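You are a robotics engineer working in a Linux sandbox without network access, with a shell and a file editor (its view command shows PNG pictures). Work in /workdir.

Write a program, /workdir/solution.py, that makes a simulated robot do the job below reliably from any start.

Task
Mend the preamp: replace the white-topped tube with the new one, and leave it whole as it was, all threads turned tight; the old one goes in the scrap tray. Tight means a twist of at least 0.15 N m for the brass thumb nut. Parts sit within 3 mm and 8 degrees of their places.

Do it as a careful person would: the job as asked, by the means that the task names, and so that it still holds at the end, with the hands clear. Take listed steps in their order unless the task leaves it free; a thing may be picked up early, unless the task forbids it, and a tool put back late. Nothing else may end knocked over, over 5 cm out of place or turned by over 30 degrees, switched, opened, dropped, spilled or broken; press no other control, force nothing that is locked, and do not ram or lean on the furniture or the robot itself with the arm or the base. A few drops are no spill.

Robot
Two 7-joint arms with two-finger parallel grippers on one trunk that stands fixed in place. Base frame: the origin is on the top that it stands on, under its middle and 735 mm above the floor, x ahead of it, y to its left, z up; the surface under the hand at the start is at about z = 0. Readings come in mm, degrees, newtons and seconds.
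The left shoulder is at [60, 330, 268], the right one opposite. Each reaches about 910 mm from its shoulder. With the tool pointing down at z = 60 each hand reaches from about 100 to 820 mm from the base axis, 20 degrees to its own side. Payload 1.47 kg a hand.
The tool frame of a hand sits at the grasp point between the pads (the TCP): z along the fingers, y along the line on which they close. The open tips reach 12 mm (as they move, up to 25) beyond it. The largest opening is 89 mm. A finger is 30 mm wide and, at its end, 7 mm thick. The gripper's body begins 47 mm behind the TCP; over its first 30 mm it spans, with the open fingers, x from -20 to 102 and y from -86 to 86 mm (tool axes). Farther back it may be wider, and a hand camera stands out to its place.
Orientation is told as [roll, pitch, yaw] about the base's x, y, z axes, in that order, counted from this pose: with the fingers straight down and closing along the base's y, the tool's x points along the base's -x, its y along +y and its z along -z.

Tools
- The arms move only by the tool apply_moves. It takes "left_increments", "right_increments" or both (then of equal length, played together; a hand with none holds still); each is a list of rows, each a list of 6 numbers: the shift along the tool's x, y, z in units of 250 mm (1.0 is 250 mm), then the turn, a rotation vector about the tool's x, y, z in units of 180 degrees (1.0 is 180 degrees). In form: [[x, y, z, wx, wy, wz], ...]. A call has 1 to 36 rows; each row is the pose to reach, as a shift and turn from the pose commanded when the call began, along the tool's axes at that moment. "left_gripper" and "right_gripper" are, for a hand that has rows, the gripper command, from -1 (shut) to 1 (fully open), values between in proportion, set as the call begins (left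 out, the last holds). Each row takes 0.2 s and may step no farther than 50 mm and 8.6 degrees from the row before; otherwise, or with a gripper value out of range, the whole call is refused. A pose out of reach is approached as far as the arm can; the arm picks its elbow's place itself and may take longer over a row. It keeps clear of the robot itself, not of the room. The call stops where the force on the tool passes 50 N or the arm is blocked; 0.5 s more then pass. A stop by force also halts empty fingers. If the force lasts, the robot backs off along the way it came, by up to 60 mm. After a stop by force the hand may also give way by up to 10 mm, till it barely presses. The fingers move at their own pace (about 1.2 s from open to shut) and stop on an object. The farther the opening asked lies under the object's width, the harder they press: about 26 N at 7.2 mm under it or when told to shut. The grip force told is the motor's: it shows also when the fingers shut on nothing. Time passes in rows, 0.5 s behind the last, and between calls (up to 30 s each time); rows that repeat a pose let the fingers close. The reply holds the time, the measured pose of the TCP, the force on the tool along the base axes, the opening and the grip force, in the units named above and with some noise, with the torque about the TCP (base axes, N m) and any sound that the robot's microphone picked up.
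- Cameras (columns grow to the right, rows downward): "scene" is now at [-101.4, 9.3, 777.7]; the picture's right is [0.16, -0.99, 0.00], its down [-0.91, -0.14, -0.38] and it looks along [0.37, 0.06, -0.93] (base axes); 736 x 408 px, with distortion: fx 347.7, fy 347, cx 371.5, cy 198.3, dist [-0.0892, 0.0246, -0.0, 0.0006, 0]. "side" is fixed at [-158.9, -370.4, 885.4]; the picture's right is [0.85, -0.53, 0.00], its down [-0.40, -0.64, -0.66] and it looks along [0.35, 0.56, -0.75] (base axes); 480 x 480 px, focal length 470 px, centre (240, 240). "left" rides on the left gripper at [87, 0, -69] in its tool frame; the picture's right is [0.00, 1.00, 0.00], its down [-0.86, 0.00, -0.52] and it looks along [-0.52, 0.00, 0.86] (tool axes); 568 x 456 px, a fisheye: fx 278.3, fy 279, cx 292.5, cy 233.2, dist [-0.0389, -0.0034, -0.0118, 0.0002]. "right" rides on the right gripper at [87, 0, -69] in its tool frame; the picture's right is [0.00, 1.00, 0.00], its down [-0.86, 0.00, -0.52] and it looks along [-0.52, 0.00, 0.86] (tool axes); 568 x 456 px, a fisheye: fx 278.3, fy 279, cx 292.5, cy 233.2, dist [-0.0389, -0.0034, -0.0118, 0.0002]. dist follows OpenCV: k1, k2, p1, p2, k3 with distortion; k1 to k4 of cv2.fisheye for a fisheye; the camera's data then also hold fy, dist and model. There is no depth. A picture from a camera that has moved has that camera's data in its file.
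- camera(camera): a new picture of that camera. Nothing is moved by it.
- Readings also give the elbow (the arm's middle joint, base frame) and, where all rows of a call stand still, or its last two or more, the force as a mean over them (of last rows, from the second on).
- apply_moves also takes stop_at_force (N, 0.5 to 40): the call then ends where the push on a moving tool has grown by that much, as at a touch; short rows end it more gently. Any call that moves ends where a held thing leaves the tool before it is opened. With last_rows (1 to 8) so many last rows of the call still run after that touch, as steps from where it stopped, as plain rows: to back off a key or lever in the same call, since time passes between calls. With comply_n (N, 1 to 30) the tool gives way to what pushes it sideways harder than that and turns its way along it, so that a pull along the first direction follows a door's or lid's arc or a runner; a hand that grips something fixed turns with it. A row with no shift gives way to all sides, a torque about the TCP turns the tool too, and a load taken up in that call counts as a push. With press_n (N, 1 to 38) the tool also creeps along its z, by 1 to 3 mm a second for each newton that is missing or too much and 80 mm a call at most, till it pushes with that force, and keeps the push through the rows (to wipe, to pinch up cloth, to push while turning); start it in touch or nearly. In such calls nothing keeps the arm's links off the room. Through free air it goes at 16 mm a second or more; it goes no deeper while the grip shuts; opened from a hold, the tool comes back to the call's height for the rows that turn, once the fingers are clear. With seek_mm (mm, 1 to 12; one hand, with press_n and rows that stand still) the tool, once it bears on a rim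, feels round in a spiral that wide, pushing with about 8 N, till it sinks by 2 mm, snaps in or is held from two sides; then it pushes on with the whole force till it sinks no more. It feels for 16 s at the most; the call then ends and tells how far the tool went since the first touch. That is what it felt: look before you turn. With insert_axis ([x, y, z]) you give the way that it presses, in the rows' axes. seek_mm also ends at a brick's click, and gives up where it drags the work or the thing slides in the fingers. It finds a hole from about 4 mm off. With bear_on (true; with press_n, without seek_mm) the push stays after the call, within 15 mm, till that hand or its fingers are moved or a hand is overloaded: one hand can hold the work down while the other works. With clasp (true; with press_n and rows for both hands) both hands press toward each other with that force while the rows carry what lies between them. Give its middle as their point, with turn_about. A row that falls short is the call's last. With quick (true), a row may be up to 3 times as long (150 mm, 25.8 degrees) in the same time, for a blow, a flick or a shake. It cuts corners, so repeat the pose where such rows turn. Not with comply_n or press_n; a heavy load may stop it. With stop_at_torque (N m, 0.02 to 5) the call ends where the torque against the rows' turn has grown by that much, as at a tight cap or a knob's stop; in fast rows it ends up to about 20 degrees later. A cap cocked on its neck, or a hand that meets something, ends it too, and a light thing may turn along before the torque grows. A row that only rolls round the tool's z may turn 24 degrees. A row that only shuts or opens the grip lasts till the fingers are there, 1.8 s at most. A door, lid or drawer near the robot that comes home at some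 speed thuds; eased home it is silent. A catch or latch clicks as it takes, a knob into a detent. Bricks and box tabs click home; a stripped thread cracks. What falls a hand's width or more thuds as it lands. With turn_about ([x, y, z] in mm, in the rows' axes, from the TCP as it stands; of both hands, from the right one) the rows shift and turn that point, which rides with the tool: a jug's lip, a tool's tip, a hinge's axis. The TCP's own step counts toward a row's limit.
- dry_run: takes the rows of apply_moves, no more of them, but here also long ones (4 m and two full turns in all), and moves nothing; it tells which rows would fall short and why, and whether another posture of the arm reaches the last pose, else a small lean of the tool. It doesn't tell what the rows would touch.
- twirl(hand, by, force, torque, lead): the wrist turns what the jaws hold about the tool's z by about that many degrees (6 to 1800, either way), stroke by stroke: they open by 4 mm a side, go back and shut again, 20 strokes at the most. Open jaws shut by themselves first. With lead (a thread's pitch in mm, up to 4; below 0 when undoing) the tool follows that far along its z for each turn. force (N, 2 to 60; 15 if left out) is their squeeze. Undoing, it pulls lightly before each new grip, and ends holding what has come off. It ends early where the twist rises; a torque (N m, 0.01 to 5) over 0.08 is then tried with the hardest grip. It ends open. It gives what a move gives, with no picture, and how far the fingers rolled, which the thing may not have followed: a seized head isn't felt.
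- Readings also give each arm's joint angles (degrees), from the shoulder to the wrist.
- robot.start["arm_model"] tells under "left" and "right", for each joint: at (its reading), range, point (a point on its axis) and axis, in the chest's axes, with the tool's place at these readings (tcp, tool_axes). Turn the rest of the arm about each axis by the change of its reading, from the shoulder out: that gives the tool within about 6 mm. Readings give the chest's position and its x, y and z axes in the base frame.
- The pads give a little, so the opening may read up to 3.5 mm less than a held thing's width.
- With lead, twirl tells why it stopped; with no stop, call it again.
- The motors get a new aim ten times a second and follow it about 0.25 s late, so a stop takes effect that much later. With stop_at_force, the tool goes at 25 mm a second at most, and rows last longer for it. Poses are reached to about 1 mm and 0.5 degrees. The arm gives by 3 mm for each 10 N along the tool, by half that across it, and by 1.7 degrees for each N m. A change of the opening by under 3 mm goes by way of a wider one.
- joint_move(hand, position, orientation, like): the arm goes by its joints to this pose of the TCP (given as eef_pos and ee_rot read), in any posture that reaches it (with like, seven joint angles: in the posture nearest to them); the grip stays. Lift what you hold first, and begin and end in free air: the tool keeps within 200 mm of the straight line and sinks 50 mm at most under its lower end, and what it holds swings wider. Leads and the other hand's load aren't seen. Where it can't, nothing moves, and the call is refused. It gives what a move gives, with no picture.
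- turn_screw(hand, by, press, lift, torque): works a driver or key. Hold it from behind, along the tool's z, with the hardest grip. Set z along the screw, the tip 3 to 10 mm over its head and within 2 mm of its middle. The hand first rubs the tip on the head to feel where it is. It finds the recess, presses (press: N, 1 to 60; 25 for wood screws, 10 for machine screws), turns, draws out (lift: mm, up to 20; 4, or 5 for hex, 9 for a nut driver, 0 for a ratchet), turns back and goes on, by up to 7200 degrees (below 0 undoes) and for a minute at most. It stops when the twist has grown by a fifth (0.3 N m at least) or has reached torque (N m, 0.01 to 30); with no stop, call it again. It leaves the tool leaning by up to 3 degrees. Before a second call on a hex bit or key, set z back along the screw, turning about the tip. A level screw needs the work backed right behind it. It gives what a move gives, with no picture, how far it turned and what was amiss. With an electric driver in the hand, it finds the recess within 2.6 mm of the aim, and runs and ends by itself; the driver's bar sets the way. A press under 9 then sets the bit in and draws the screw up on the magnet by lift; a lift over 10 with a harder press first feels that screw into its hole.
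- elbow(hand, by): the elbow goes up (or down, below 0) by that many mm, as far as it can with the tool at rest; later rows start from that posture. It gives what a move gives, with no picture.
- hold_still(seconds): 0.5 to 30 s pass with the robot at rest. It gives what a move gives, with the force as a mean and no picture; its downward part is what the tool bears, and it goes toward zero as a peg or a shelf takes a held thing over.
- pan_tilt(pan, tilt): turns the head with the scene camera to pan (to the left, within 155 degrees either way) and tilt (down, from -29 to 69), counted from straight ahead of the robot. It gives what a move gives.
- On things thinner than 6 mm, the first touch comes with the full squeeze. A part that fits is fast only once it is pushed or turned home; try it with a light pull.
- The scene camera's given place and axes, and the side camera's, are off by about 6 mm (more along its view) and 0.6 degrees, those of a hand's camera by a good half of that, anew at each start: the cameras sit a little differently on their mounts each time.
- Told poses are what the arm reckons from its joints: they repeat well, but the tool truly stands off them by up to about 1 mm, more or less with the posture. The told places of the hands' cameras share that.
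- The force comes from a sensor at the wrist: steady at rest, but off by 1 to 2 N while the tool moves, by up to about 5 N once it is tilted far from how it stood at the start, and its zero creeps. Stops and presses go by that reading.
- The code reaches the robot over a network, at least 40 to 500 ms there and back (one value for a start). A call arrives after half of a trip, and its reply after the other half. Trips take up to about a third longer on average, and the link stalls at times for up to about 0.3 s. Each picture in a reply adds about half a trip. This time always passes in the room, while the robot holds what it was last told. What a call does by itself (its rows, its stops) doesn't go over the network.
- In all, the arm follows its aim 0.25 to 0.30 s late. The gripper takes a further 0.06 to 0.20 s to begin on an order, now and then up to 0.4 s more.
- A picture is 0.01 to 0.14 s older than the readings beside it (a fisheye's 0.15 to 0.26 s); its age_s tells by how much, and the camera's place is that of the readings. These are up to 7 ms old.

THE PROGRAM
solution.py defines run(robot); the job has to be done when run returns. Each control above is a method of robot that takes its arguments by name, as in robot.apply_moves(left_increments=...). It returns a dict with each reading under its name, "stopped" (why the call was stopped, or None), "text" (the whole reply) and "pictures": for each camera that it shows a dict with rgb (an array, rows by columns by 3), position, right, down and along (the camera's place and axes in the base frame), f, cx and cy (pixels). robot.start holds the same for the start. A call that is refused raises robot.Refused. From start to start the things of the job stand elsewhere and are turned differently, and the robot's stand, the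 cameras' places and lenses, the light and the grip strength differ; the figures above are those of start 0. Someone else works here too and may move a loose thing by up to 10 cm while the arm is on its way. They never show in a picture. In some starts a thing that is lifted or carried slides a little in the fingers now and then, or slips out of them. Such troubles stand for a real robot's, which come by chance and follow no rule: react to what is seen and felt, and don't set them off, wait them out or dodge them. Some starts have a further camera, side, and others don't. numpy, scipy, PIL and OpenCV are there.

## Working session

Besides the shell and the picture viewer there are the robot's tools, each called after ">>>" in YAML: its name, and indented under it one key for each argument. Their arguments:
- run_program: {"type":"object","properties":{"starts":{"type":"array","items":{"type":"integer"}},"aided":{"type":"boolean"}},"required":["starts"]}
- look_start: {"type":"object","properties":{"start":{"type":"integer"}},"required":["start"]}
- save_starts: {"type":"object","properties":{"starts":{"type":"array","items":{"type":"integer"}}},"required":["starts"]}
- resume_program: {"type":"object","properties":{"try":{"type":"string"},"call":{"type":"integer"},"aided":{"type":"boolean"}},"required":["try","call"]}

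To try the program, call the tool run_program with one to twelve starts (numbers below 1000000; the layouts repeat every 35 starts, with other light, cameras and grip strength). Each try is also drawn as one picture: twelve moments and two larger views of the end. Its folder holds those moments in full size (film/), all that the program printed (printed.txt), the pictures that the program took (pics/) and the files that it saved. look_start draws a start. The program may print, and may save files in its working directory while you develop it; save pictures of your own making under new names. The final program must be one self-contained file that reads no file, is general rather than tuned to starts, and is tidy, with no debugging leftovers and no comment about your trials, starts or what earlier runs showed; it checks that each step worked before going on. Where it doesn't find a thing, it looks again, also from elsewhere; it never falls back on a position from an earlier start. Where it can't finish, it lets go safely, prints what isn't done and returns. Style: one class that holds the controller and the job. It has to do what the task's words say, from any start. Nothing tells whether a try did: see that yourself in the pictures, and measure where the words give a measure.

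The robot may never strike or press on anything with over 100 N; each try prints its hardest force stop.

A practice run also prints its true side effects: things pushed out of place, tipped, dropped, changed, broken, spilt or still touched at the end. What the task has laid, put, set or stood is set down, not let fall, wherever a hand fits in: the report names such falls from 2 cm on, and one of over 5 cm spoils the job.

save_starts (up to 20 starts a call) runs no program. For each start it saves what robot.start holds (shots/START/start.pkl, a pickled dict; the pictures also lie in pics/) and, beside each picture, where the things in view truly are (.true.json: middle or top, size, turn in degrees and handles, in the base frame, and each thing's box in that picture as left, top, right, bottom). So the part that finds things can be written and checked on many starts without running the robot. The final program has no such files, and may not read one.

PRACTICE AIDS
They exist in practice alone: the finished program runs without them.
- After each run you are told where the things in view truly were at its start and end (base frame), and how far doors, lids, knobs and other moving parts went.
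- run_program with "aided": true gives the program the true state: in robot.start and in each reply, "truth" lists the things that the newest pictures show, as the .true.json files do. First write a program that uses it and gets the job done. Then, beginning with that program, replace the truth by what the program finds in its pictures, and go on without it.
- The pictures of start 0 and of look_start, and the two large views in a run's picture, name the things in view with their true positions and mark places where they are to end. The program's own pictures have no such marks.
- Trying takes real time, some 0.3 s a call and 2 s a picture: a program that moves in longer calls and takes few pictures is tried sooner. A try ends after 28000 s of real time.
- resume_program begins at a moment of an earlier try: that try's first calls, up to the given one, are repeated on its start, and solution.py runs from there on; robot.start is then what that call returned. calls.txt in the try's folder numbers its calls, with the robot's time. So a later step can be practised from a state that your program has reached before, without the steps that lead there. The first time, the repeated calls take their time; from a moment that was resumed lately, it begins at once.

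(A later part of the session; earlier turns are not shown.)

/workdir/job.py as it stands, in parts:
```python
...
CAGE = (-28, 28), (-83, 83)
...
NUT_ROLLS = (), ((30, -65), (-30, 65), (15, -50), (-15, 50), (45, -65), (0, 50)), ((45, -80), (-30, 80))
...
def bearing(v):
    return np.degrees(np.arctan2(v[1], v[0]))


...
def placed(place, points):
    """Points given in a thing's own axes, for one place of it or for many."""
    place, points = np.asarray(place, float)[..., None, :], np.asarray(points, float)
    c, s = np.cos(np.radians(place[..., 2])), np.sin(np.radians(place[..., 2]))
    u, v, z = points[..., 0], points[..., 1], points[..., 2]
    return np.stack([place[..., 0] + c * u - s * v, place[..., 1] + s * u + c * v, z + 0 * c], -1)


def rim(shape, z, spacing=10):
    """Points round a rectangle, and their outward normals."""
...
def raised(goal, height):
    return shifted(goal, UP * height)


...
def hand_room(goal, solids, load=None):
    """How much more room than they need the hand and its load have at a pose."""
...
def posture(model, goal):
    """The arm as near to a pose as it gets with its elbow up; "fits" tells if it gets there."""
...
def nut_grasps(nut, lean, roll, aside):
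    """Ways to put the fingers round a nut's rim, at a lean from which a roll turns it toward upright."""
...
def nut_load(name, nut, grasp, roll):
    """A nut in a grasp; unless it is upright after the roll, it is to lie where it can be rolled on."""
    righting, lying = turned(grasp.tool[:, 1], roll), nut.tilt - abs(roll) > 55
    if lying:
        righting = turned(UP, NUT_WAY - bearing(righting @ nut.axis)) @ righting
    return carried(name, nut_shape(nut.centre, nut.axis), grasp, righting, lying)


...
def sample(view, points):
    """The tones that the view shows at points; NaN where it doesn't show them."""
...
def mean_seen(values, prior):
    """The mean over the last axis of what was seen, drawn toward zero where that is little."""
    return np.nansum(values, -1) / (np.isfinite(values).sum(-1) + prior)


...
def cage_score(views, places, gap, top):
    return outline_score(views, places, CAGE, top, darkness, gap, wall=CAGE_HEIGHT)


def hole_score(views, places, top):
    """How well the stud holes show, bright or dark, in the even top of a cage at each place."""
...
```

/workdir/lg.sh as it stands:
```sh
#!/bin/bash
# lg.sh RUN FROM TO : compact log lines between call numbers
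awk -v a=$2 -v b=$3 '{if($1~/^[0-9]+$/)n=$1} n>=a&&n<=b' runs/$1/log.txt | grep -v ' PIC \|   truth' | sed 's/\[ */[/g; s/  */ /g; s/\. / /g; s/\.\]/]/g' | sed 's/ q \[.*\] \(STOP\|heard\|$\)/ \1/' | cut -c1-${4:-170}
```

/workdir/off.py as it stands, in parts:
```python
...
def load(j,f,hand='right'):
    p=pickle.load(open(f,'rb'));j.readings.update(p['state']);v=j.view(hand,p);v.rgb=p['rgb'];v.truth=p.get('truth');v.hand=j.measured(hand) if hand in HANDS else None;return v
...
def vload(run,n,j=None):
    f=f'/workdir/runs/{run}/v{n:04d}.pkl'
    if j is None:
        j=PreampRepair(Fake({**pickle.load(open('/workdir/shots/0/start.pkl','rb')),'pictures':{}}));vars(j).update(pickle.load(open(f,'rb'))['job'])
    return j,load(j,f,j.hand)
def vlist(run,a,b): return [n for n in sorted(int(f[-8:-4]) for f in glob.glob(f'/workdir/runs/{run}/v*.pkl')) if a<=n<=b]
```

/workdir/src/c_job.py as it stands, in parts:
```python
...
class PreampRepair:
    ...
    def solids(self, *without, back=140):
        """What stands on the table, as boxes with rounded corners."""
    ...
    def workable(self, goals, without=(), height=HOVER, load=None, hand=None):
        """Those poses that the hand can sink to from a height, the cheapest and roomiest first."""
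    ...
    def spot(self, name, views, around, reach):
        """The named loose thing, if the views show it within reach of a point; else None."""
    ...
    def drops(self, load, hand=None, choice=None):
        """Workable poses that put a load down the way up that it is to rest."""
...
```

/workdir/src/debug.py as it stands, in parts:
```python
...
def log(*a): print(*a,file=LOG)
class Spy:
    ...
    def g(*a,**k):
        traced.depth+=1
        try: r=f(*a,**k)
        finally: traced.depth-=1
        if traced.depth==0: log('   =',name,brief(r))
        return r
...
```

View /workdir/v/m.png

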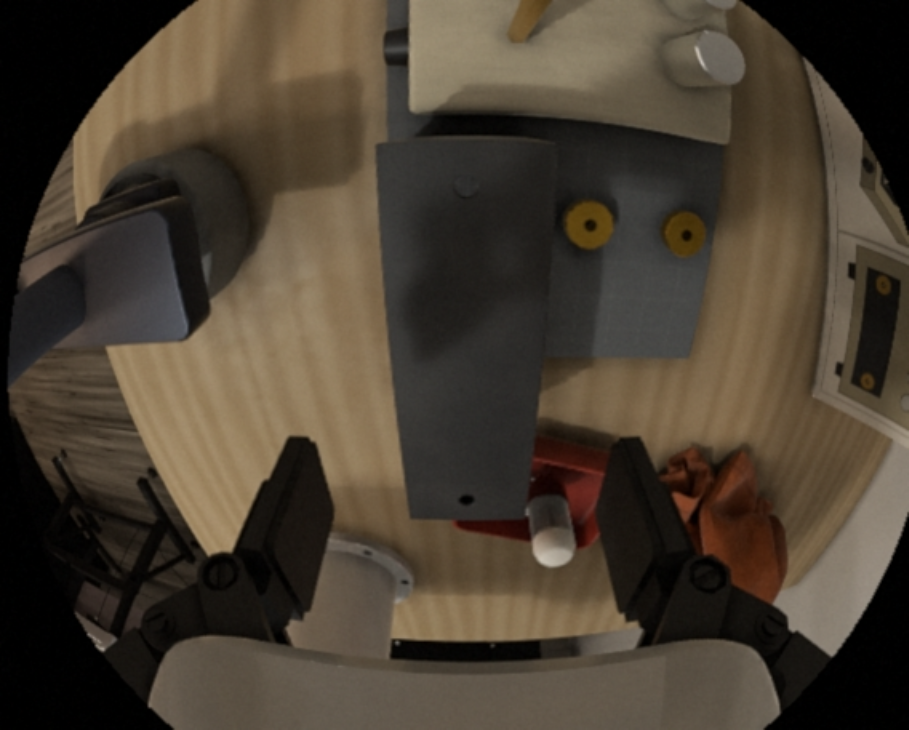

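```bash
cd /workdir && ls runs/036_start0 | grep -v '^[vs][0-9]' ; cat > t17.py <<'E'
from off import *
import re,os
def contrast(views,places,gap,top):
    own,out=rim(CAGE,top,6);tops=placed(places,own);normals=placed(places,own+out)-tops
    d=sample(views[0],tops-gap*normals)-sample(views[0],tops+gap*normals)
    return mean_seen(np.tanh(np.sqrt((d*d*[1,2,2]).sum(-1))/0.25),len(own)/4)
for run in sorted(glob.glob('runs/03[136]_start*')):
    L=open(run+'/log.txt').read().split('\n')
    for i,l in enumerate(L):
        if 'spot_cage {' in l:
            m=[x for x in L[i:i+8] if ' PIC ' in x]
            if not m: continue
            n=int(m[0].split()[0])
            j,v=vload(run[5:],n)
            if 'cage' not in j.loose or abs(v.hand.opening-78)>2: continue
            pl=np.array(eval(re.search(r'place=(\[.*?\])',l).group(1)));top=j.loose['cage'].top
            P=pl+np.array([[0,0,0],[10,0,0],[-10,0,0],[0,15,0],[0,-15,0],[30,30,0],[0,0,10]])
            print(run[5:],n,'dark',cage_score([v],P,2,top),'hole',hole_score([v],P,top),'con',contrast([v],P,2,top))
            break
E
python3 t17.py
```

```text
calls.txt
film
film.png
log.txt
pics
printed.txt
solution.py
031_start10 437 dark [ 0.34 -0.03 -0.07  0.46  0.52 -0.02 -0.01] hole [ 0.16 -0.06 -0.05 -0.06 -0.06 -0.15 -0.06] con [0.72 0.36 0.28 0.62 0.62 0.12 0.32]
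031_start34 393 dark [ 0.38  0.   -0.07  0.48  0.56 -0.01  0.  ] hole [ 0.36 -0.06 -0.08  0.02 -0.12 -0.2  -0.07] con [0.74 0.37 0.33 0.62 0.67 0.17 0.35]
031_start4 429 dark [ 0.3   0.03 -0.03  0.44  0.4  -0.04  0.07] hole [ 0.07 -0.09 -0.06 -0.08 -0.03 -0.11 -0.06] con [0.74 0.35 0.27 0.63 0.63 0.12 0.37]
033_start12 416 dark [ 0.22 -0.02 -0.09  0.43  0.3   0.03 -0.01] hole [ 0.18 -0.06 -0.07 -0.07 -0.09 -0.14 -0.08] con [0.72 0.38 0.28 0.63 0.62 0.17 0.37]
033_start18 429 dark [ 0.38 -0.03 -0.07  0.5   0.45 -0.02 -0.02] hole [ 0.02 -0.08 -0.05 -0.03 -0.06 -0.12 -0.08] con [0.73 0.34 0.28 0.63 0.58 0.11 0.36]
033_start22 525 dark [ 0.38 -0.01 -0.04  0.44  0.38 -0.01  0.02] hole [ 0.19 -0.08 -0.03 -0.07 -0.04 -0.2  -0.06] con [0.74 0.38 0.3  0.58 0.63 0.14 0.37]
033_start6 452 dark [ 0.25 -0.03 -0.08  0.41  0.36 -0.04  0.01] hole [ 0.15 -0.08 -0.06 -0.07 -0.05 -0.12 -0.04] con [0.72 0.38 0.29 0.63 0.6  0.16 0.37]
036_start0 397 dark [ 0.24 -0.03 -0.05  0.37  0.34  0.02  0.04] hole [ 0.18 -0.03 -0.01 -0.   -0.06 -0.22 -0.04] con [0.73 0.39 0.31 0.63 0.61 0.19 0.38]
036_start1 385 dark [ 0.17 -0.03 -0.06  0.26  0.28 -0.03 -0.05] hole [ 0.25 -0.08 -0.06 -0.06 -0.08 -0.16 -0.07] con [0.71 0.41 0.28 0.56 0.59 0.16 0.4 ]
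036_start11 431 dark [ 0.38  0.09 -0.04  0.49  0.45 -0.03  0.06] hole [ 0.07 -0.09 -0.09 -0.03 -0.09 -0.14 -0.07] con [0.71 0.33 0.26 0.65 0.65 0.12 0.37]
036_start13 407 dark [ 0.43  0.04  0.02  0.47  0.46 -0.03  0.01] hole [ 0.11 -0.06 -0.01 -0.03 -0.11 -0.16 -0.03] con [0.72 0.34 0.28 0.63 0.59 0.12 0.35]
036_start23 366 dark [ 0.29 -0.03 -0.07  0.47  0.42 -0.01 -0.01] hole [-0.   -0.03 -0.05 -0.07 -0.08 -0.15 -0.05] con [0.72 0.37 0.29 0.65 0.61 0.15 0.37]
036_start3 400 dark [ 0.45  0.08 -0.01  0.49  0.51 -0.01  0.01] hole [ 0.17 -0.08 -0.05  0.   -0.06 -0.15 -0.07] con [0.73 0.35 0.3  0.65 0.63 0.13 0.35]
036_start5 413 dark [ 0.35 -0.02 -0.04  0.43  0.45 -0.02  0.01] hole [ 0.04 -0.05 -0.05 -0.03 -0.1  -0.15 -0.06] con [0.75 0.37 0.32 0.61 0.64 0.15 0.39]
036_start8 369 dark [ 0.27 -0.   -0.1   0.45  0.39 -0.03  0.01] hole [ 0.19 -0.09 -0.07 -0.07 -0.04 -0.07 -0.05] con [0.73 0.36 0.3  0.63 0.64 0.11 0.37]
036_start9 389 dark [ 0.4   0.02 -0.03  0.48  0.46  0.    0.01] hole [ 0.16 -0.09 -0.05 -0.05 -0.05 -0.15 -0.05] con [0.72 0.35 0.3  0.65 0.63 0.14 0.36]
```

```bash
cd /workdir && ./lg.sh 036_start0 568 590 220; cat > t18.py <<'E'
from off import *
j,v=vload('036_start0',vlist('036_start0',570,585)[-1])
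V=[load(j,f'runs/036_start0/v{n:04d}.pkl') for n in vlist('036_start0',570,585)]
name='left nut'
nut=j.spot(name,V,j.last_seen[name],25);print(nut.centre,nut.axis,nut.tilt)
choices = ([(lean, roll, 0) for lean, roll in NUT_ROLLS[int((nut.tilt + 35) // 90)]]+ [(0, 0, aside) for aside in (0, 6, -6, 11, -11, 14, -14, 17, -17)])
S=j.solids(name)
for lean,roll,aside in choices:
    G=nut_grasps(nut,lean,roll,aside)
    W=list(j.workable(G,[name]))
    print(lean,roll,aside,[(round(bearing(-g.tool[:,0])),g.opening,round(min(hand_room(raised(g,h),S) for h in (0,35,70)),1),posture(j.models['right'],g).fits) for g in G],len(W),[any(j.drops(nut_load(name,nut,g,roll))) for g in W])
E
python3 t18.py
```

```text
568 t1280 r 5 [195.2 79.5 194.4] [-0 0 112] F [-0.5 0.5 -0.6] Mz 0.0 w 45.5 
569 t1281 r 1 [195.2 79.5 194.3] [0 0 112] F [-0.3 0.4 -0.4] Mz 0.0 w 45.5 
 = fit_nut [195.58, 80.4, 135.3] 0.76
## tighten the left nut after call 570 01:33:07 preamp [194.3 147.8 0.4]
572 t1285 r 1 {'gripper': 1.0} [195.2 79.5 194.3] [0 0 112] F [-0.5 0.4 -0.3] Mz -0.01 w 88.8 
573 t1287 r 6 [263.1 -61.1 121.4] [-0 0 105] F [0 0.4 -0.7] Mz 0.01 w 88.8 
574 t1288 r 1 [263 -60.7 121.5] [-0 0 105] F [-0.1 0.1 -0.7] Mz 0.01 w 88.8 
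577 t1294 r 16 [317.9 71.9 121 ] [0 -0 -150] F [-0.4 0.9 -0.2] Mz 0.01 w 88.8 
578 t1295 r 1 [317.9 71.9 121 ] [0 -0 -150] F [-0.6 0.6 -0.2] Mz 0.01 w 88.8 
581 t1302 r 22 [235.8 48.3 186.1] [0 0 -75] F [-0.4 1.2 -0.5] Mz 0.01 w 88.8 
582 t1308 r 22 [159.4 6.5 180.5] [0 -0 8] F [-0.5 0.4 -0.5] Mz 0.01 w 88.8 
583 t1310 r 5 [153.1 2.4 121 ] [0 0 15] F [-0.5 0.5 -0.1] Mz 0.01 w 88.8 
584 t1311 r 1 [153.2 2.3 121.1] [0 -0 15] F [-0.4 0.5 0 ] Mz 0.01 w 88.8 
 = spot_nut {centre=[240.47, 26.24, 21.55] axis=[-0.33, -0.94, -0.13] tilt=97.5 score=0.67}
!! the fingers found no room round the left nut
## let go after call 585 01:33:33 preamp [194.3 147.8 0.4]
586 t1316 r 5 [153 2.1 191.1] [0 -0 15] F [-0.2 0.2 0 ] Mz 0.0 w 88.8 
## draw back after call 586 01:33:36 preamp [194.3 147.8 0.4]
588 t1322 r 22 [283.2 6.8 298.8] [0 0 -76] F [-0.7 0.8 -0.2] Mz 0.01 w 88.8 
589 t1326 r 15 [360.3 -28.7 365.8] [0 0 -135] F [-0.9 0.5 -0.1] Mz 0.01 w 88.8 
590 t1328 r J [360.5 -29.8 365.4] [0 0 -135] F [-0.6 0.9 0 ] Mz 0.01 w 88.8 
## tighten the left nut after call 590 01:33:45 preamp [194.3 147.8 0.4]
[240.56  26.34  21.55] [-0.33 -0.94 -0.13] 97.5
30 -65 0 [(-109, 40, np.float64(-8.0), np.False_), (-109, 32, np.float64(-8.7), np.False_)] 0 []
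-30 65 0 [(71, 40, np.float64(-8.0), np.False_), (71, 32, np.float64(-8.7), np.False_)] 0 []
15 -50 0 [(-109, 40, np.float64(-10.9), np.False_), (-109, 32, np.float64(-9.7), np.False_)] 0 []
-15 50 0 [(71, 40, np.float64(-10.9), np.False_), (71, 32, np.float64(-9.7), np.False_)] 0 []
45 -65 0 [(-109, 40, np.float64(-5.5), np.False_), (-109, 32, np.float64(-5.7), np.False_)] 0 []
0 50 0 [(71, 40, np.float64(-10.0), np.False_), (71, 32, np.float64(-9.2), np.False_)] 0 []
0 0 0 [(-109, 40, np.float64(-21.6), np.True_), (-109, 32, np.float64(-21.6), np.True_), (71, 40, np.float64(-10.0), np.False_), (71, 32, np.float64(-9.2), np.False_)] 0 []
0 0 6 [(-109, 40, np.float64(-23.6), np.True_), (-109, 32, np.float64(-23.6), np.True_), (71, 40, np.float64(-4.9), np.False_), (71, 32, np.float64(-3.5), np.False_)] 0 []
0 0 -6 [(-109, 40, np.float64(-15.9), np.True_), (-109, 32, np.float64(-15.9), np.True_), (71, 40, np.float64(-14.1), np.False_), (71, 32, np.float64(-12.8), np.False_)] 0 []
0 0 11 [(-109, 40, np.float64(-21.9), np.True_), (-109, 32, np.float64(-21.9), np.True_), (71, 40, np.float64(-0.2), np.False_), (71, 32, np.float64(0.6), np.False_)] 0 []
0 0 -11 [(-109, 40, np.float64(-11.2), np.True_), (-109, 32, np.float64(-11.2), np.True_), (71, 40, np.float64(-18.5), np.False_), (71, 32, np.float64(-17.2), np.False_)] 0 []
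0 0 14 [(-109, 40, np.float64(-23.5), np.True_), (-109, 32, np.float64(-23.5), np.True_), (71, 40, np.float64(0.5), np.False_), (71, 32, np.float64(0.5), np.False_)] 0 []
0 0 -14 [(-109, 40, np.float64(-8.4), np.True_), (-109, 32, np.float64(-8.4), np.True_), (71, 40, np.float64(-21.4), np.False_), (71, 32, np.float64(-20.0), np.False_)] 0 []
0 0 17 [(-109, 40, np.float64(-24.2), np.True_), (-109, 32, np.float64(-24.0), np.True_), (71, 40, np.float64(0.7), np.False_), (71, 32, np.float64(0.7), np.False_)] 0 []
0 0 -17 [(-109, 40, np.float64(-5.6), np.True_), (-109, 32, np.float64(-5.6), np.True_), (71, 40, np.float64(-24.2), np.False_), (71, 32, np.float64(-22.8), np.False_)] 0 []
```

```bash
cd /workdir && python3 - <<'E'
import pickle
s=pickle.load(open('shots/0/start.pkl','rb'))
print(s['arm_model']['right']['range'],s['arm_model']['left']['range'])
E
./lg.sh 036_start3 312 425 150 | grep -v ' r 1 \[' | head -120
```

```text
[[-175.0, 175.0], [-116.0, 118.0], [-175.0, 175.0], [-3.0, 181.0], [-175.0, 175.0], [-95.0, 178.0], [-175.0, 175.0]] [[-175.0, 175.0], [-116.0, 118.0], [-175.0, 175.0], [-3.0, 181.0], [-175.0, 175.0], [-95.0, 178.0], [-175.0, 175.0]]
 = spot_tube {centre=[230.63, -229.12, 41.0] axis=[0.0, 0.0, 1.0] tilt=0.0 score=0.32}
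## fit the new tube after call 312 01:20:05 preamp [245.4 201.7 -0.2]
314 t597 r 6 [313.7 -100.4 146.6] [0 -0 75] F [0.2 -0.4 0.6] Mz 0.0 w 88.8 
318 t604 r 22 [379.2 56.9 146.7] [0 -0 -127] F [-0.7 -0.3 0.1] Mz 0.0 w 88.8 
319 t605 r 2 [381.1 65.2 145.8] [0 -0 -120] F [-0.3 -0.4 0.3] Mz 0.0 w 88.8 
323 t609 r 13 [258.8 31.5 145.4] [-0 0 -30] F [-0.3 -0.4 0.5] Mz 0.0 w 88.8 
 = spot_tube {centre=[337.14, -12.75, 46.0] axis=[0.0, 0.0, 1.0] tilt=0.0 score=0.29}
 = spot_tube {centre=[337.14, -12.75, 46.0] axis=[0.0, 0.0, 1.0] tilt=0.0 score=0.29}
 = mark_bearing -143.76
326 t619 r J {'by': 200} [258.9 31.6 145.4] [-0 0 -30] F [-0.5 -0.4 0.5] Mz 0.0 w 88.8 
328 t621 r 1 {'gripper': 0.01} [258.9 31.6 145.3] [-0 0 -30] F [-0.8 -0.5 0.3] Mz 0.0 w 44.5 
329 t622 r 5 [336.6 -13.5 144.1] [0 0 -16] F [-0.7 -0.5 0.1] Mz -0.01 w 44.5 
 = fit_tube [338.37, -13.42, 46.0] 0.3
332 t627 r 15 {'stop_at_force': 8} [336.8 -12.6 74 ] [0 0 -16] F [-0.6 0.2 0.4] Mz 0.0 w 44.5 
333 t629 r 1 {'gripper': -1.0} [337 -12.4 74.1] [0 0 -16] F [-0.4 -0.2 0.7] Mz 0.0 w 26.8 
334 t631 r 6 [337.1 -12.2 90.2] [0 0 -16] F [-0.4 -0.4 -0.3] Mz 0.0 w 26.8 
335 t632 r 4 [336.9 -12.5 143.3] [0 0 -16] F [-0.2 -0.4 -0.1] Mz 0.0 w 26.8 
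 nuts []
337 t636 r 13 [245.6 175.7 205.4] [0 0 -52] F [-0.6 -0.2 0.3] Mz 0.0 w 26.8 
338 t641 r 19 {'stop_at_force': 5} [245.4 175.2 114.1] [0 0 -52] F [-0.9 -0.4 0.9] Mz 0.01 w 26.8 STOP stopped in row 19 (right hand): the force on th
339 t652 r 10 {'press_n': 22, 'seek_mm': 4} [243.9 175.6 108.2] [0 0 -53] F [-0.1 -0.9 0.6] Mz 0.0 w 26.8 STOP stopped in row 10 (right hand): it sank
340 t653 r 7 {'stop_at_force': 3} [243.9 175.7 108.2] [0 -0 -53] F [-0.6 -0.9 -0.1] Mz -0.01 w 26.8 STOP stopped in row 4 (right hand): the force on t
342 t655 r 1 {'gripper': -0.13} [243.9 175.7 108.2] [0 -0 -53] F [-0.5 -0.4 0.6] Mz 0.0 w 38.8 
343 t657 r 5 [243.4 175.5 178.4] [0 -0 -53] F [-0.3 -0.4 0.3] Mz 0.0 w 38.8 
344 t658 r J {'by': 200} [243.4 175.6 178.2] [0 -0 -53] F [-0.1 -0.6 0.2] Mz 0.0 w 38.8 
346 t660 r 1 {'gripper': 1.0} [243.4 175.5 178.1] [0 -0 -53] F [-0.2 -0.5 0.3] Mz 0.0 w 88.5 
347 t663 r 9 [224.8 201.8 222.8] [0 -0 -0] F [-0.2 -0.6 0.2] Mz 0.0 w 88.5 
351 t668 r 14 [245.8 221.3 223.4] [-0 0 -90] F [-0.6 -0.5 0.3] Mz 0.0 w 88.5 
355 t672 r 14 [265.4 201.7 223 ] [-0 -0 180] F [-0.2 -0.3 -0.1] Mz -0.01 w 88.5 
359 t678 r 15 [245.1 181 222.3] [-0 0 90] F [-0.6 -0.4 0.4] Mz 0.0 w 88.5 
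 = fit_place [245.43, 201.7, -0.09] 0.72
 = fit_tube [243.87, 175.51, 77.0] 0.23
 = mark_bearing 174.68
363 t681 r 1 {'gripper': -0.06} [245.1 181.3 223.2] [-0 0 90] F [-0.6 -0.3 0.3] Mz 0.0 w 42.0 
364 t686 r 22 [245.8 176.7 180.5] [0 0 -116] F [-0.6 -0.6 0.6] Mz 0.01 w 42.0 
365 t688 r 4 [244.9 176 174.6] [0 0 -95] F [-0.3 -0.2 0.5] Mz 0.0 w 42.0 
366 t691 r 14 {'stop_at_force': 8} [245.2 175.6 104.9] [0 0 -95] F [0 -0.2 0.8] Mz 0.0 w 42.0 
367 t693 r 1 {'gripper': -1.0} [245 175.2 104.9] [0 -0 -95] F [-3 -1 0.6] Mz 0.0 w 26.8 
368 t694 r 2 {'stop_at_torque': 0.15} [245.2 175.2 105.1] [-0 -0 -90] F [-2 -0.2 0.5] Mz -0.01 w 26.8 
369 t696 r 1 {'gripper': -0.13} [245.9 175.5 105.3] [-0 -0 -90] F [-0.1 -0.4 0.6] Mz 0.0 w 38.8 
370 t697 r 5 [245.7 175.6 175.1] [-0 -0 -90] F [-0.4 -0.2 0.4] Mz 0.0 w 38.8 
372 t699 r 1 {'gripper': 1.0} [245.7 175.6 175.1] [-0 -0 -90] F [-0.4 -0.7 0.3] Mz 0.0 w 88.8 
373 t703 r 14 [225.1 201.8 223.9] [0 -0 0] F [-0.3 -0.6 0.1] Mz -0.01 w 88.8 
377 t708 r 14 [246.2 221.6 223.3] [-0 -0 -90] F [-0.7 -0.5 0.7] Mz -0.01 w 88.8 
381 t712 r 14 [265.7 201.9 222.7] [0 0 180] F [-0.3 -0.7 0.3] Mz 0.0 w 88.8 
385 t718 r 15 [245.1 182 222.8] [0 0 90] F [-0.3 -0.4 0.1] Mz 0.0 w 88.8 
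 = fit_place [245.58, 201.78, -0.15] 0.71
 = fit_tube [245.41, 175.78, 77.0] 0.22
 = mark_bearing 179.81
## put the cage back after call 387 01:22:51 preamp [245.6 201.8 -0.2]
389 t724 r 16 [250.1 -3.4 197.4] [0 0 180] F [-0.4 -0.2 0.2] Mz 0.0 w 88.8 
393 t729 r 18 [220.6 14 197.8] [0 0 -60] F [-0.7 -0.4 0.3] Mz -0.01 w 88.8 
 = spot_cage {centre=[230.14, -4.25, 93.0] place=[230.14, -4.25, -0.57] score=1.12}
397 t734 r 1 {'gripper': 0.75} [220.6 14 197.8] [0 0 -60] F [-0.3 -0.4 0.4] Mz -0.01 w 78.0 
398 t735 r 6 [229.9 -4.5 162.7] [0 -0 -90] F [-0.4 -0.3 0.2] Mz 0.0 w 78.0 
401 t740 r 15 {'stop_at_force': 8} [230.2 -3.6 92 ] [0 -0 -90] F [-0.4 -0.1 0.5] Mz 0.0 w 78.0 
402 t742 r 1 {'gripper': -1.0} [230.1 -3.6 92.2] [-0 -0 -90] F [-0.5 -0.2 0.2] Mz 0.0 w 56.0 
403 t744 r 6 [230.8 -4.2 107.6] [-0 -0 -90] F [-0.5 -0.7 -1.6] Mz 0.0 w 56.0 
404 t746 r 4 [229.8 -4.2 162 ] [-0 -0 -90] F [-0.6 -0.1 -1.6] Mz 0.0 w 56.0 
405 t747 r 4 [230.2 -4.1 211.5] [0 0 -91] F [-0.2 -0.6 -1.7] Mz 0.0 w 56.0 
407 t751 r 11 [245.4 201.4 241.1] [0 0 -90] F [-0.3 -0.4 -1.5] Mz 0.0 w 56.0 
 = climb [246.0, 201.9, -0.15] 0.54
410 t753 r 2 [245.4 201.3 241.5] [0 0 -90] F [-0.3 -0.4 -1.3] Mz 0.0 w 56.0 
411 t758 r 22 {'stop_at_force': 5} [245 201.1 133.7] [-0 0 -90] F [0 -0.4 -1.5] Mz 0.02 w 56.0 
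412 t759 r 1 {'stop_at_force': 5} [244.8 200.8 129.4] [-0 0 -90] F [1.3 0 -1.3] Mz 0.11 w 56.0 
413 t760 r 6 {'stop_at_force': 4} [244.7 200.9 127.8] [-0 0 -90] F [0.7 -0.4 -1.6] Mz 0.06 w 56.0 STOP stopped in row 3 (right hand): the force on the
414 t763 r 10 {'press_n': 8} [244.7 201.7 127.6] [0 0 -90] F [-0.3 -2.7 6.3] Mz 0.08 w 56.0 
415 t766 r 10 {'press_n': 1.5} [244.6 201 127.7] [-0 0 -90] F [-0.3 -0.7 0.2] Mz 0.0 w 56.0 
417 t768 r 1 {'stop_at_force': 5} [244.7 201.2 128.3] [-0 -0 -90] F [-0.7 -0.3 -1.5] Mz 0.0 w 56.0 
418 t769 r 6 {'stop_at_force': 4} [244.7 201.3 127.6] [-0 0 -90] F [-0.6 -1.4 0.1] Mz 0.0 w 56.0 STOP stopped in row 4 (right hand): the force on the 
419 t772 r 10 {'press_n': 8} [244.9 201.8 127.5] [0 0 -90] F [-0.5 -1.3 6.1] Mz 0.09 w 56.0 
420 t774 r 10 {'press_n': 1.5} [244.6 201.1 127.7] [-0 0 -90] F [-0.3 -0.9 0.1] Mz 0.04 w 56.0 
421 t778 r 13 [244.4 200.6 240.3] [-0 -0 -90] F [-0.8 -0.5 -1.7] Mz 0.0 w 56.0 
!! the cage doesn't go over the tubes and its studs
## set the cage down after call 421 01:24:09 preamp [245.6 201.8 -0.2]
423 t781 r 12 [230.4 -3.9 161.9] [0 -0 -90] F [-0.7 -0.6 -1.3] Mz 0.0 w 56.0 
424 t785 r 13 {'stop_at_force': 5} [229.8 -3.7 99.2] [0 0 -91] F [-0.2 -0.3 -1.4] Mz 0.0 w 56.0 
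425 t786 r 10 {'stop_at_force': 4} [230.2 -3.1 97.5] [0 0 -91] F [-0.2 -0.2 -1.3] Mz 0.0 w 56.0 STOP stopped in row 4 (right hand): the force on the t
```

```bash
cd /workdir && grep '^##\|^!!' runs/036_start13/log.txt | tail -22; ./lg.sh 036_start13 466 520 150 | grep -v ' r 1 \[' | head -60; grep '^##\|^!!' runs/036_start{5,8,9,11,23}/log.txt | grep '!!'
```

```text
## take off the right nut after call 168 01:14:24 preamp [245.3 199.1   0.1]
## take off the cage after call 242 01:17:21 preamp [245.3 199.1   0.1]
## lay the nuts ready after call 265 01:18:05 preamp [245.5 197.7   0.1]
## put the old tube in the tray after call 265 01:18:05 preamp [245.5 197.7   0.1]
## fit the new tube after call 314 01:19:35 preamp [245.7 197.4   0.3]
## put the cage back after call 394 01:21:54 preamp [245.7 197.4   0.3]
## tighten the right nut after call 438 01:23:22 preamp [245.4 197.1   0.7]
!! the right nut slipped out
## let go after call 463 01:24:03 preamp [245.4 197.1   0.7]
## draw back after call 464 01:24:05 preamp [245.4 197.1   0.7]
## tighten the right nut after call 468 01:24:11 preamp [245.4 197.1   0.7]
!! the fingers missed the right nut
## let go after call 490 01:24:54 preamp [245.4 197.1   0.7]
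## draw back after call 491 01:24:55 preamp [245.4 197.1   0.7]
## tighten the right nut after call 495 01:25:01 preamp [245.4 197.1   0.7]
## tighten the left nut after call 622 01:30:00 preamp [245.4 197.1   0.7]
!! the left nut slipped out
## let go after call 647 01:30:38 preamp [245.4 197.1   0.7]
## draw back after call 648 01:30:39 preamp [245.4 197.1   0.7]
## tighten the left nut after call 652 01:30:43 preamp [245.4 197.1   0.7]
## try both nuts again after call 761 01:34:23 preamp [245.4 197.1   0.7]
## move the hands clear after call 791 01:35:15 preamp [245.4 197.1   0.7]
466 t780 r 1 {'gripper': 1.0} [314 72.3 227.8] [0 0 -68] F [-0.2 0.1 0.5] Mz -0.02 w 88.4 
467 t784 r 17 [360 -30.2 365.3] [0 0 -135] F [0.1 0 0.5] Mz -0.02 w 88.4 
468 t785 r J [360.2 -29.8 365.5] [0 0 -135] F [0 -0.1 0.4] Mz -0.02 w 88.4 
## tighten the right nut after call 468 01:24:11 preamp [245.4 197.1 0.7]
470 t789 r 17 [359.1 -5.1 124.4] [0 0 120] F [0.1 -0.1 0.6] Mz -0.02 w 88.4 
474 t795 r 22 [361.4 136.4 126.5] [-0 -0 -131] F [0.2 -0.1 0.1] Mz -0.02 w 88.4 
475 t797 r 4 [359.5 149.7 125.2] [-0 -0 -120] F [-0.1 -0.1 0.4] Mz -0.01 w 88.4 
479 t803 r 22 [240.7 32.9 181.5] [0 -0 23] F [-0.1 0 0.2] Mz -0.02 w 88.4 
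480 t804 r 4 [235.6 27.1 123.5] [0 -0 30] F [0 0 0.5] Mz -0.01 w 88.4 
 = spot_nut {centre=[328.58, 55.82, 16.91] axis=[0.0, 0.0, 1.0] tilt=0.0 score=0.93}
484 t811 r 1 {'gripper': -0.1} [235.8 27.4 123.8] [0 -0 30] F [0.2 0 0.6] Mz -0.02 w 39.9 
485 t816 r 22 [328.8 56 140.2] [0 0 -120] F [-0.1 -0.3 0.2] Mz -0.01 w 39.9 
486 t817 r 2 [328.8 55.8 107.8] [0 0 -120] F [-0.1 -0.2 0.2] Mz -0.02 w 39.9 
 = climb [328.45, 55.88, 16.91] 0.95
489 t822 r 14 {'stop_at_force': 8} [328.3 56 37.9] [0 0 -120] F [0 0.2 0.4] Mz -0.01 w 39.9 
490 t823 r 1 {'gripper': -1.0} [328.4 56.1 37.9] [0 0 -120] F [0 0 0.5] Mz -0.01 w 0.0 
!! the fingers missed the right nut
## let go after call 490 01:24:54 preamp [245.4 197.1 0.7]
491 t825 r 5 [328.4 55.6 108 ] [0 0 -120] F [0.4 -0.1 0.7] Mz 0.0 w 0.0 
## draw back after call 491 01:24:55 preamp [245.4 197.1 0.7]
493 t827 r 1 {'gripper': 1.0} [328.1 55.6 107.7] [0 0 -120] F [-0.1 -0.1 0.4] Mz -0.01 w 88.8 
494 t829 r 9 [360.6 -30.1 366.8] [-0 0 -135] F [0.4 -0.1 0.6] Mz -0.01 w 88.8 
495 t830 r J [360.1 -29.5 366.4] [-0 -0 -135] F [0.1 -0.1 0.4] Mz -0.01 w 88.8 
## tighten the right nut after call 495 01:25:01 preamp [245.4 197.1 0.7]
497 t836 r 22 [306.6 29.6 216.6] [0 -0 -48] F [0.1 -0.3 0.6] Mz 0.0 w 88.8 
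498 t840 r 17 [243 32.2 116.2] [-0 -0 15] F [0.3 -0.2 0.4] Mz -0.01 w 88.8 
502 t846 r 22 [351.9 141.9 116.8] [-0 0 -105] F [0.4 0.1 0.4] Mz -0.02 w 88.8 
506 t852 r 22 [361.8 47.5 122.4] [-0 0 172] F [-0.4 0 0.2] Mz -0.01 w 88.8 
507 t857 r 19 [351.9 -31.7 117.2] [-0 -0 105] F [0.1 0.1 0.4] Mz -0.01 w 88.8 
 = spot_nut None
 = spot_nut {centre=[320.32, -0.78, 17.09] axis=[0.0, 0.0, 1.0] tilt=0.0 score=0.8}
511 t864 r 6 [297.5 -87.8 117.2] [-0 0 75] F [0.2 0.3 0.3] Mz -0.01 w 88.8 
515 t868 r 14 [358.4 -10.4 136.5] [-0 0 165] F [0.4 0 0.9] Mz -0.02 w 88.8 
519 t874 r 19 [343.5 86.1 116.6] [-0 -0 -105] F [0.1 -0.2 0.7] Mz -0.01 w 88.8 
runs/036_start23/log.txt:!! the right nut slipped out
```

```bash
cd /workdir && ./lg.sh 036_start13 326 396 150 | grep -v ' r 1 \[' | grep -v 'r 1[3-5] \[' | head -60; ./lg.sh 036_start13 420 450 150 | grep -v ' r 1 \['; grep truth runs/036_start13/log.txt | cut -c1-420 | tail -8
```

```text
326 t571 r 3 [258.3 28.3 145.6] [0 -0 -30] F [0.1 -0.3 0.5] Mz 0.0 w 88.8 
 = spot_tube {centre=[335.95, -16.41, 46.0] axis=[0.0, 0.0, 1.0] tilt=0.0 score=0.35}
 = mark_bearing 97.68
329 t576 r J {'by': 200} [258.3 28.4 145.6] [0 -0 -30] F [0.2 -0.3 0.6] Mz 0.0 w 88.8 
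331 t577 r 1 {'gripper': 0.01} [258.3 28.4 145.6] [0 -0 -30] F [0.1 -0.2 0.7] Mz 0.0 w 44.7 
 = fit_tube [334.51, -18.01, 46.0] 0.29
335 t586 r 15 {'stop_at_force': 8} [335.9 -16.6 73.7] [-0 -0 -134] F [0.1 -0.2 0.3] Mz 0.0 w 44.7 
336 t587 r 1 {'gripper': -1.0} [336 -16.6 73.8] [-0 0 -134] F [0.1 -0.2 0.5] Mz 0.0 w 26.9 
337 t589 r 6 [336.3 -16.6 89.9] [-0 0 -134] F [0 0.1 -0.2] Mz 0.0 w 26.9 
338 t590 r 4 [335.5 -16.3 143.9] [-0 0 -134] F [-0.1 0.3 0.1] Mz -0.01 w 26.9 
 nuts []
339 t591 r J {'by': 200} [335.5 -16.1 144 ] [-0 0 -134] F [0.1 0 0.1] Mz -0.01 w 26.9 
 nuts []
341 t596 r 22 [245.9 171.9 204.3] [0 -0 -52] F [0 0 0.4] Mz 0.0 w 26.9 
342 t601 r 19 {'stop_at_force': 5} [246.3 172 112.6] [0 -0 -52] F [0.1 0.5 2.4] Mz 0.0 w 26.9 
343 t602 r 6 {'stop_at_force': 4} [246.9 171.9 110.2] [-0 0 -52] F [-0.1 0.6 1 ] Mz -0.02 w 26.9 STOP stopped in row 4 (right hand): the force on the 
344 t605 r 10 {'press_n': 22} [246.3 172.5 104.8] [-0 -0 -52] F [-1.7 -8.7 21.9] Mz 0.0 w 26.9 heard: snap
345 t607 r 10 {'press_n': 1.5} [246.2 172.1 104.8] [0 0 -52] F [0.1 3 0.3] Mz -0.01 w 26.9 
346 t609 r 7 {'stop_at_force': 3} [246.2 172.2 104.8] [0 0 -52] F [0 0.4 0.5] Mz 0.0 w 26.9 STOP stopped in row 4 (right hand): the force on the tool 
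348 t611 r 1 {'gripper': -0.13} [246.4 171 104.8] [0 0 -52] F [-0.2 -0.3 0.4] Mz 0.0 w 38.9 
349 t612 r 5 [246.3 171.3 175.5] [0 0 -52] F [0.2 -0.1 0.5] Mz 0.0 w 38.9 
350 t614 r J {'by': 200} [246.3 171.4 175.3] [0 0 -52] F [-0.1 -0.2 0.2] Mz 0.0 w 38.9 
352 t615 r 1 {'gripper': 1.0} [246.3 171.3 175.3] [0 -0 -52] F [0 -0.2 0.3] Mz 0.0 w 88.8 
353 t617 r 8 [225.6 197.3 222.3] [0 0 0] F [0.2 -0.3 0.4] Mz -0.01 w 88.8 
356 t619 r J {'by': 200} [225.5 197.4 222.3] [-0 0 0] F [0.3 -0.1 0.2] Mz 0.0 w 88.8 
 = fit_place [245.87, 197.71, 0.2] 0.77
 = fit_tube [245.96, 171.33, 77.0] 0.26
 = mark_bearing 176.12
370 t636 r 1 {'gripper': -0.06} [246.3 177.6 223 ] [-0 0 90] F [0.1 -0.1 0.2] Mz -0.01 w 41.6 
371 t641 r 22 [245.4 172.9 181.9] [0 0 -121] F [0.2 -0.1 0.6] Mz 0.0 w 41.6 
372 t642 r 5 [245.8 171.4 175.6] [0 0 -94] F [-0.1 0 0.4] Mz 0.0 w 41.6 
373 t646 r 15 {'stop_at_force': 8} [246.3 171.2 104.7] [0 0 -94] F [0.8 -0.3 0.1] Mz -0.02 w 41.6 
374 t647 r 1 {'gripper': -1.0} [246.1 171.4 104.9] [0 0 -94] F [0.3 0.2 0.5] Mz -0.01 w 26.9 
375 t648 r 2 {'stop_at_torque': 0.15} [246.1 171.4 104.9] [0 0 -90] F [0.2 -0.1 0.5] Mz 0.0 w 26.9 
376 t650 r 1 {'gripper': -0.13} [246.1 171.4 104.8] [0 0 -90] F [-0.1 0 0.6] Mz -0.01 w 38.9 
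377 t651 r 5 [245.1 171.3 175 ] [0 0 -90] F [0 -0.2 0.1] Mz -0.01 w 38.9 
379 t653 r 1 {'gripper': 1.0} [245.2 171.4 174.8] [0 0 -90] F [-0.2 0 0.3] Mz -0.01 w 88.8 
 = fit_place [245.72, 197.41, 0.27] 0.77
 = fit_tube [246.12, 171.5, 77.0] 0.26
 = mark_bearing -179.39
## put the cage back after call 394 01:21:54 preamp [245.7 197.4 0.3]
396 t676 r 16 [251.2 -5.2 198.2] [0 0 -180] F [0.1 0.2 0.4] Mz -0.01 w 88.8 
420 t711 r 6 {'stop_at_force': 4} [245.2 196.4 122.2] [-0 0 -90] F [0 -1.1 1.3] Mz -0.01 w 56.1 STOP stopped in row 6 (right hand): the force on the t
421 t713 r 10 {'press_n': 8} [245.2 196.5 122.2] [-0 0 -90] F [-1 -1.7 6.7] Mz -0.03 w 56.1 
422 t716 r 10 {'press_n': 1.5} [244.8 196.1 122.3] [-0 0 -90] F [-0.4 -0.2 0.4] Mz 0.02 w 56.1 
423 t717 r 3 [245.1 196.3 126.9] [-0 -0 -90] F [0.4 1 -1.6] Mz -0.03 w 56.1 
424 t718 r 1 {'stop_at_force': 5} [245 196.3 128.7] [-0 -0 -90] F [0.1 0.2 -1.2] Mz 0.0 w 56.1 
425 t720 r 6 {'stop_at_force': 4} [244.9 196.5 123 ] [-0 -0 -90] F [0.1 0.2 -0.6] Mz -0.02 w 56.1 STOP stopped in row 6 (right hand): the force on the
426 t722 r 10 {'press_n': 8} [245.7 197.1 122.4] [-0 0 -90] F [-1.3 -2.7 6.3] Mz -0.01 w 56.1 
427 t725 r 10 {'press_n': 1.5} [245.3 196.4 122.6] [-0 -0 -90] F [-0.1 1 -1.3] Mz -0.01 w 56.1 
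428 t726 r 1 {'gripper': 0.53} [245.3 196.5 122.6] [-0 -0 -90] F [0 0.1 0.3] Mz 0.0 w 68.5 
429 t728 r 5 [245.1 196.1 193.2] [0 -0 -90] F [-0.1 -0.1 0.3] Mz -0.01 w 68.5 
431 t729 r 1 {'gripper': 1.0} [245.3 196 192.9] [0 -0 -90] F [-0.2 -0.1 0.5] Mz -0.01 w 88.8 
432 t731 r 6 [234.9 214.5 222.6] [0 -0 -60] F [0.2 0 0.5] Mz -0.01 w 88.8 
436 t736 r 18 [265.6 197.3 223.3] [0 0 -180] F [-0.2 0.2 0.2] Mz -0.01 w 88.8 
 = fit_place [245.42, 197.11, 0.66] 0.55
## tighten the right nut after call 438 01:23:22 preamp [245.4 197.1 0.7]
440 t742 r 21 [339.3 -49.4 122 ] [-0 -0 90] F [-0.1 0.2 0.1] Mz -0.01 w 88.8 
444 t748 r 18 [375 61.4 143 ] [0 -0 -150] F [0.1 0 0.5] Mz -0.01 w 88.8 
448 t754 r 22 [304.3 56.1 182.8] [0 0 -68] F [0 0 0.5] Mz -0.02 w 88.8 
449 t757 r 12 [250.5 41.3 122.9] [0 0 -0] F [-0.2 -0.1 0.8] Mz -0.01 w 88.8 
   truth [(tube cage, 245, 198, 81, -90, 0), (tube, 246, 225, 77, -90, 0), (tube, 246, 173, 77, -90, 0), (brass thu, 286, 41, 16, 90, 0), (brass thu, 320, 0, 16, 12, 0), (white-top, 280, -231, 41, -90, 0), (scrap tra, 280, -236, 4, -85, None), (tube prea, 270, 199, 72, -90, 0), (scrap tra, 280, -236, 14, -85, 0), (preamp bo, 275, 199, 12, -90, 0)]
   truth [(tube cage, 246, 198, 81, -90, 0), (tube, 246, 224, 77, -90, 0), (tube, 246, 172, 77, -90, 0), (brass thu, 286, 41, 16, 90, 0), (brass thu, 246, 130, 129, 75, 0), (white-top, 280, -231, 41, -90, 0), (scrap tra, 280, -236, 4, -85, None), (tube prea, 270, 199, 72, -90, 0), (preamp bo, 275, 199, 12, -90, 0), (scrap tra, 280, -236, 14, -85, 0)]
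   truth [(tube cage, 246, 198, 81, -90, 0), (tube, 246, 224, 77, -90, 0), (tube, 246, 172, 77, -90, 0), (brass thu, 290, 41, 16, 71, 0), (brass thu, 246, 130, 129, 75, 0), (white-top, 280, -231, 41, -90, 0), (scrap tra, 280, -236, 4, -85, None), (tube prea, 270, 199, 72, -90, 0), (preamp bo, 275, 199, 12, -90, 0), (scrap tra, 280, -236, 14, -85, 0)]
   truth [(tube cage, 246, 198, 81, -90, 0), (tube, 246, 224, 77, -90, 0), (tube, 246, 172, 77, -90, 0), (brass thu, 290, 41, 16, 71, 0), (brass thu, 246, 130, 129, 75, 0), (white-top, 280, -231, 41, -90, 0), (scrap tra, 280, -236, 4, -85, None), (tube prea, 270, 199, 72, -90, 0), (preamp bo, 275, 199, 12, -90, 0), (scrap tra, 280, -236, 14, -85, 0)]
   truth [(tube cage, 246, 198, 81, -90, 0), (tube, 246, 224, 77, -90, 0), (tube, 246, 172, 77, -90, 0), (brass thu, 290, 41, 16, 71, 0), (brass thu, 246, 130, 129, 75, 0), (white-top, 280, -231, 41, -90, 0), (scrap tra, 280, -236, 4, -85, None), (tube prea, 270, 199, 72, -90, 0), (scrap tra, 280, -236, 14, -85, 0), (preamp bo, 275, 199, 12, -90, 0)]
   truth [(tube cage, 246, 196, 81, -89, 0), (tube, 246, 223, 77, -90, 0), (tube, 247, 171, 77, -90, 0), (brass thu, 246, 265, 129, -29, 0), (brass thu, 246, 129, 129, 75, 0), (white-top, 280, -231, 41, -90, 0), (scrap tra, 280, -236, 4, -85, None), (tube prea, 270, 197, 72, -90, 0), (preamp bo, 276, 199, 12, -90, 0)]
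   truth [(tube cage, 246, 196, 81, -90, 0), (tube, 246, 223, 77, -90, 0), (tube, 247, 171, 77, -90, 0), (brass thu, 246, 265, 129, -35, 0), (brass thu, 246, 129, 129, 71, 0), (white-top, 280, -231, 41, -90, 0), (scrap tra, 280, -236, 4, -85, None), (tube prea, 270, 197, 72, -90, 0), (preamp bo, 276, 199, 12, -90, 0)]
   truth [(tube cage, 246, 196, 81, -90, 0), (tube, 246, 223, 77, -90, 0), (tube, 247, 171, 77, -90, 0), (brass thu, 246, 265, 129, -35, 0), (brass thu, 246, 129, 129, 71, 0), (white-top, 280, -231, 41, -90, 0), (scrap tra, 280, -236, 4, -85, None), (tube prea, 270, 197, 72, -90, 0), (scrap tra, 280, -236, 14, -85, 0), (preamp bo, 276, 199, 12, -90, 0)]
```

View /workdir/runs/036_start13/film.png

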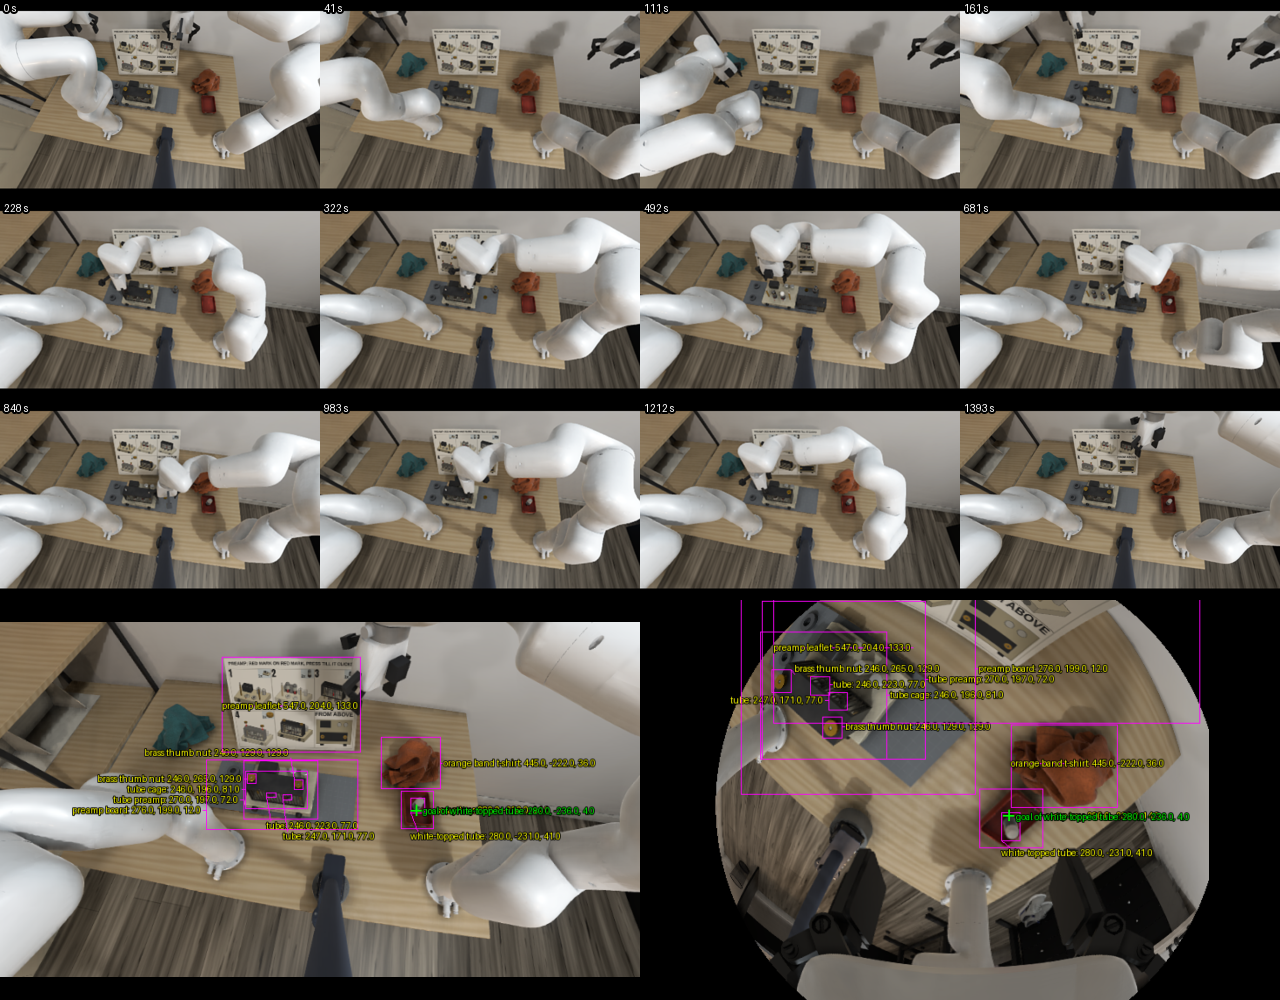

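```bash
cd /workdir && ls runs/036_start13/film; for r in runs/03[136]_start*; do echo -n "$r "; grep '   truth' $r/log.txt | grep -o 'tube prea, [0-9]*, [0-9]*, [0-9]*, [-0-9]*' | sed 's/tube prea, //; s/, 72, /,/; s/ //g' | uniq | tr '\n' ' '; echo; done
```

```text
00_0s.png
01_41s.png
02_111s.png
03_161s.png
04_228s.png
05_322s.png
06_492s.png
07_681s.png
08_840s.png
09_983s.png
10_1212s.png
11_1393s.png
runs/031_start0 219,150,-90 219,149,-90 
runs/031_start10 269,250,-90 
runs/031_start12 219,150,-90 
runs/031_start18 219,150,-90 218,150,-90 
runs/031_start22 269,200,-90 
runs/031_start23 219,150,-90 220,150,-90 
runs/031_start24 269,200,-90 
runs/031_start34 269,200,-90 270,200,-90 
runs/031_start4 269,200,-90 269,199,-90 268,199,-90 
runs/031_start6 219,150,-90 
runs/033_start0 219,150,-90 219,149,-90 220,149,-90 
runs/033_start12 219,150,-90 
runs/033_start18 219,150,-90 218,150,-90 217,150,-90 216,150,-90 
runs/033_start22 269,200,-90 269,199,-90 268,199,-90 
runs/033_start23 219,150,-90 220,151,-90 
runs/033_start24 269,200,-90 
runs/033_start6 219,150,-90 219,149,-90 
runs/036_start0 219,150,-90 219,149,-90 219,150,-90 220,149,-90 
runs/036_start1 219,150,-90 
runs/036_start11 269,200,-90 269,201,-90 268,201,-90 
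runs/036_start13 269,200,-90 269,199,-90 270,199,-90 270,197,-90 
runs/036_start23 219,150,-90 220,150,-90 220,151,-90 221,150,-90 221,151,-90 
runs/036_start24 269,200,-90 
runs/036_start3 269,200,-90 270,201,-90 270,202,-90 271,202,-90 
runs/036_start5 269,200,-90 270,200,-90 270,201,-90 271,201,-90 272,201,-90 
runs/036_start8 269,200,-90 269,199,-90 269,200,-90 269,199,-90 
runs/036_start9 269,200,-90 269,201,-90 
```

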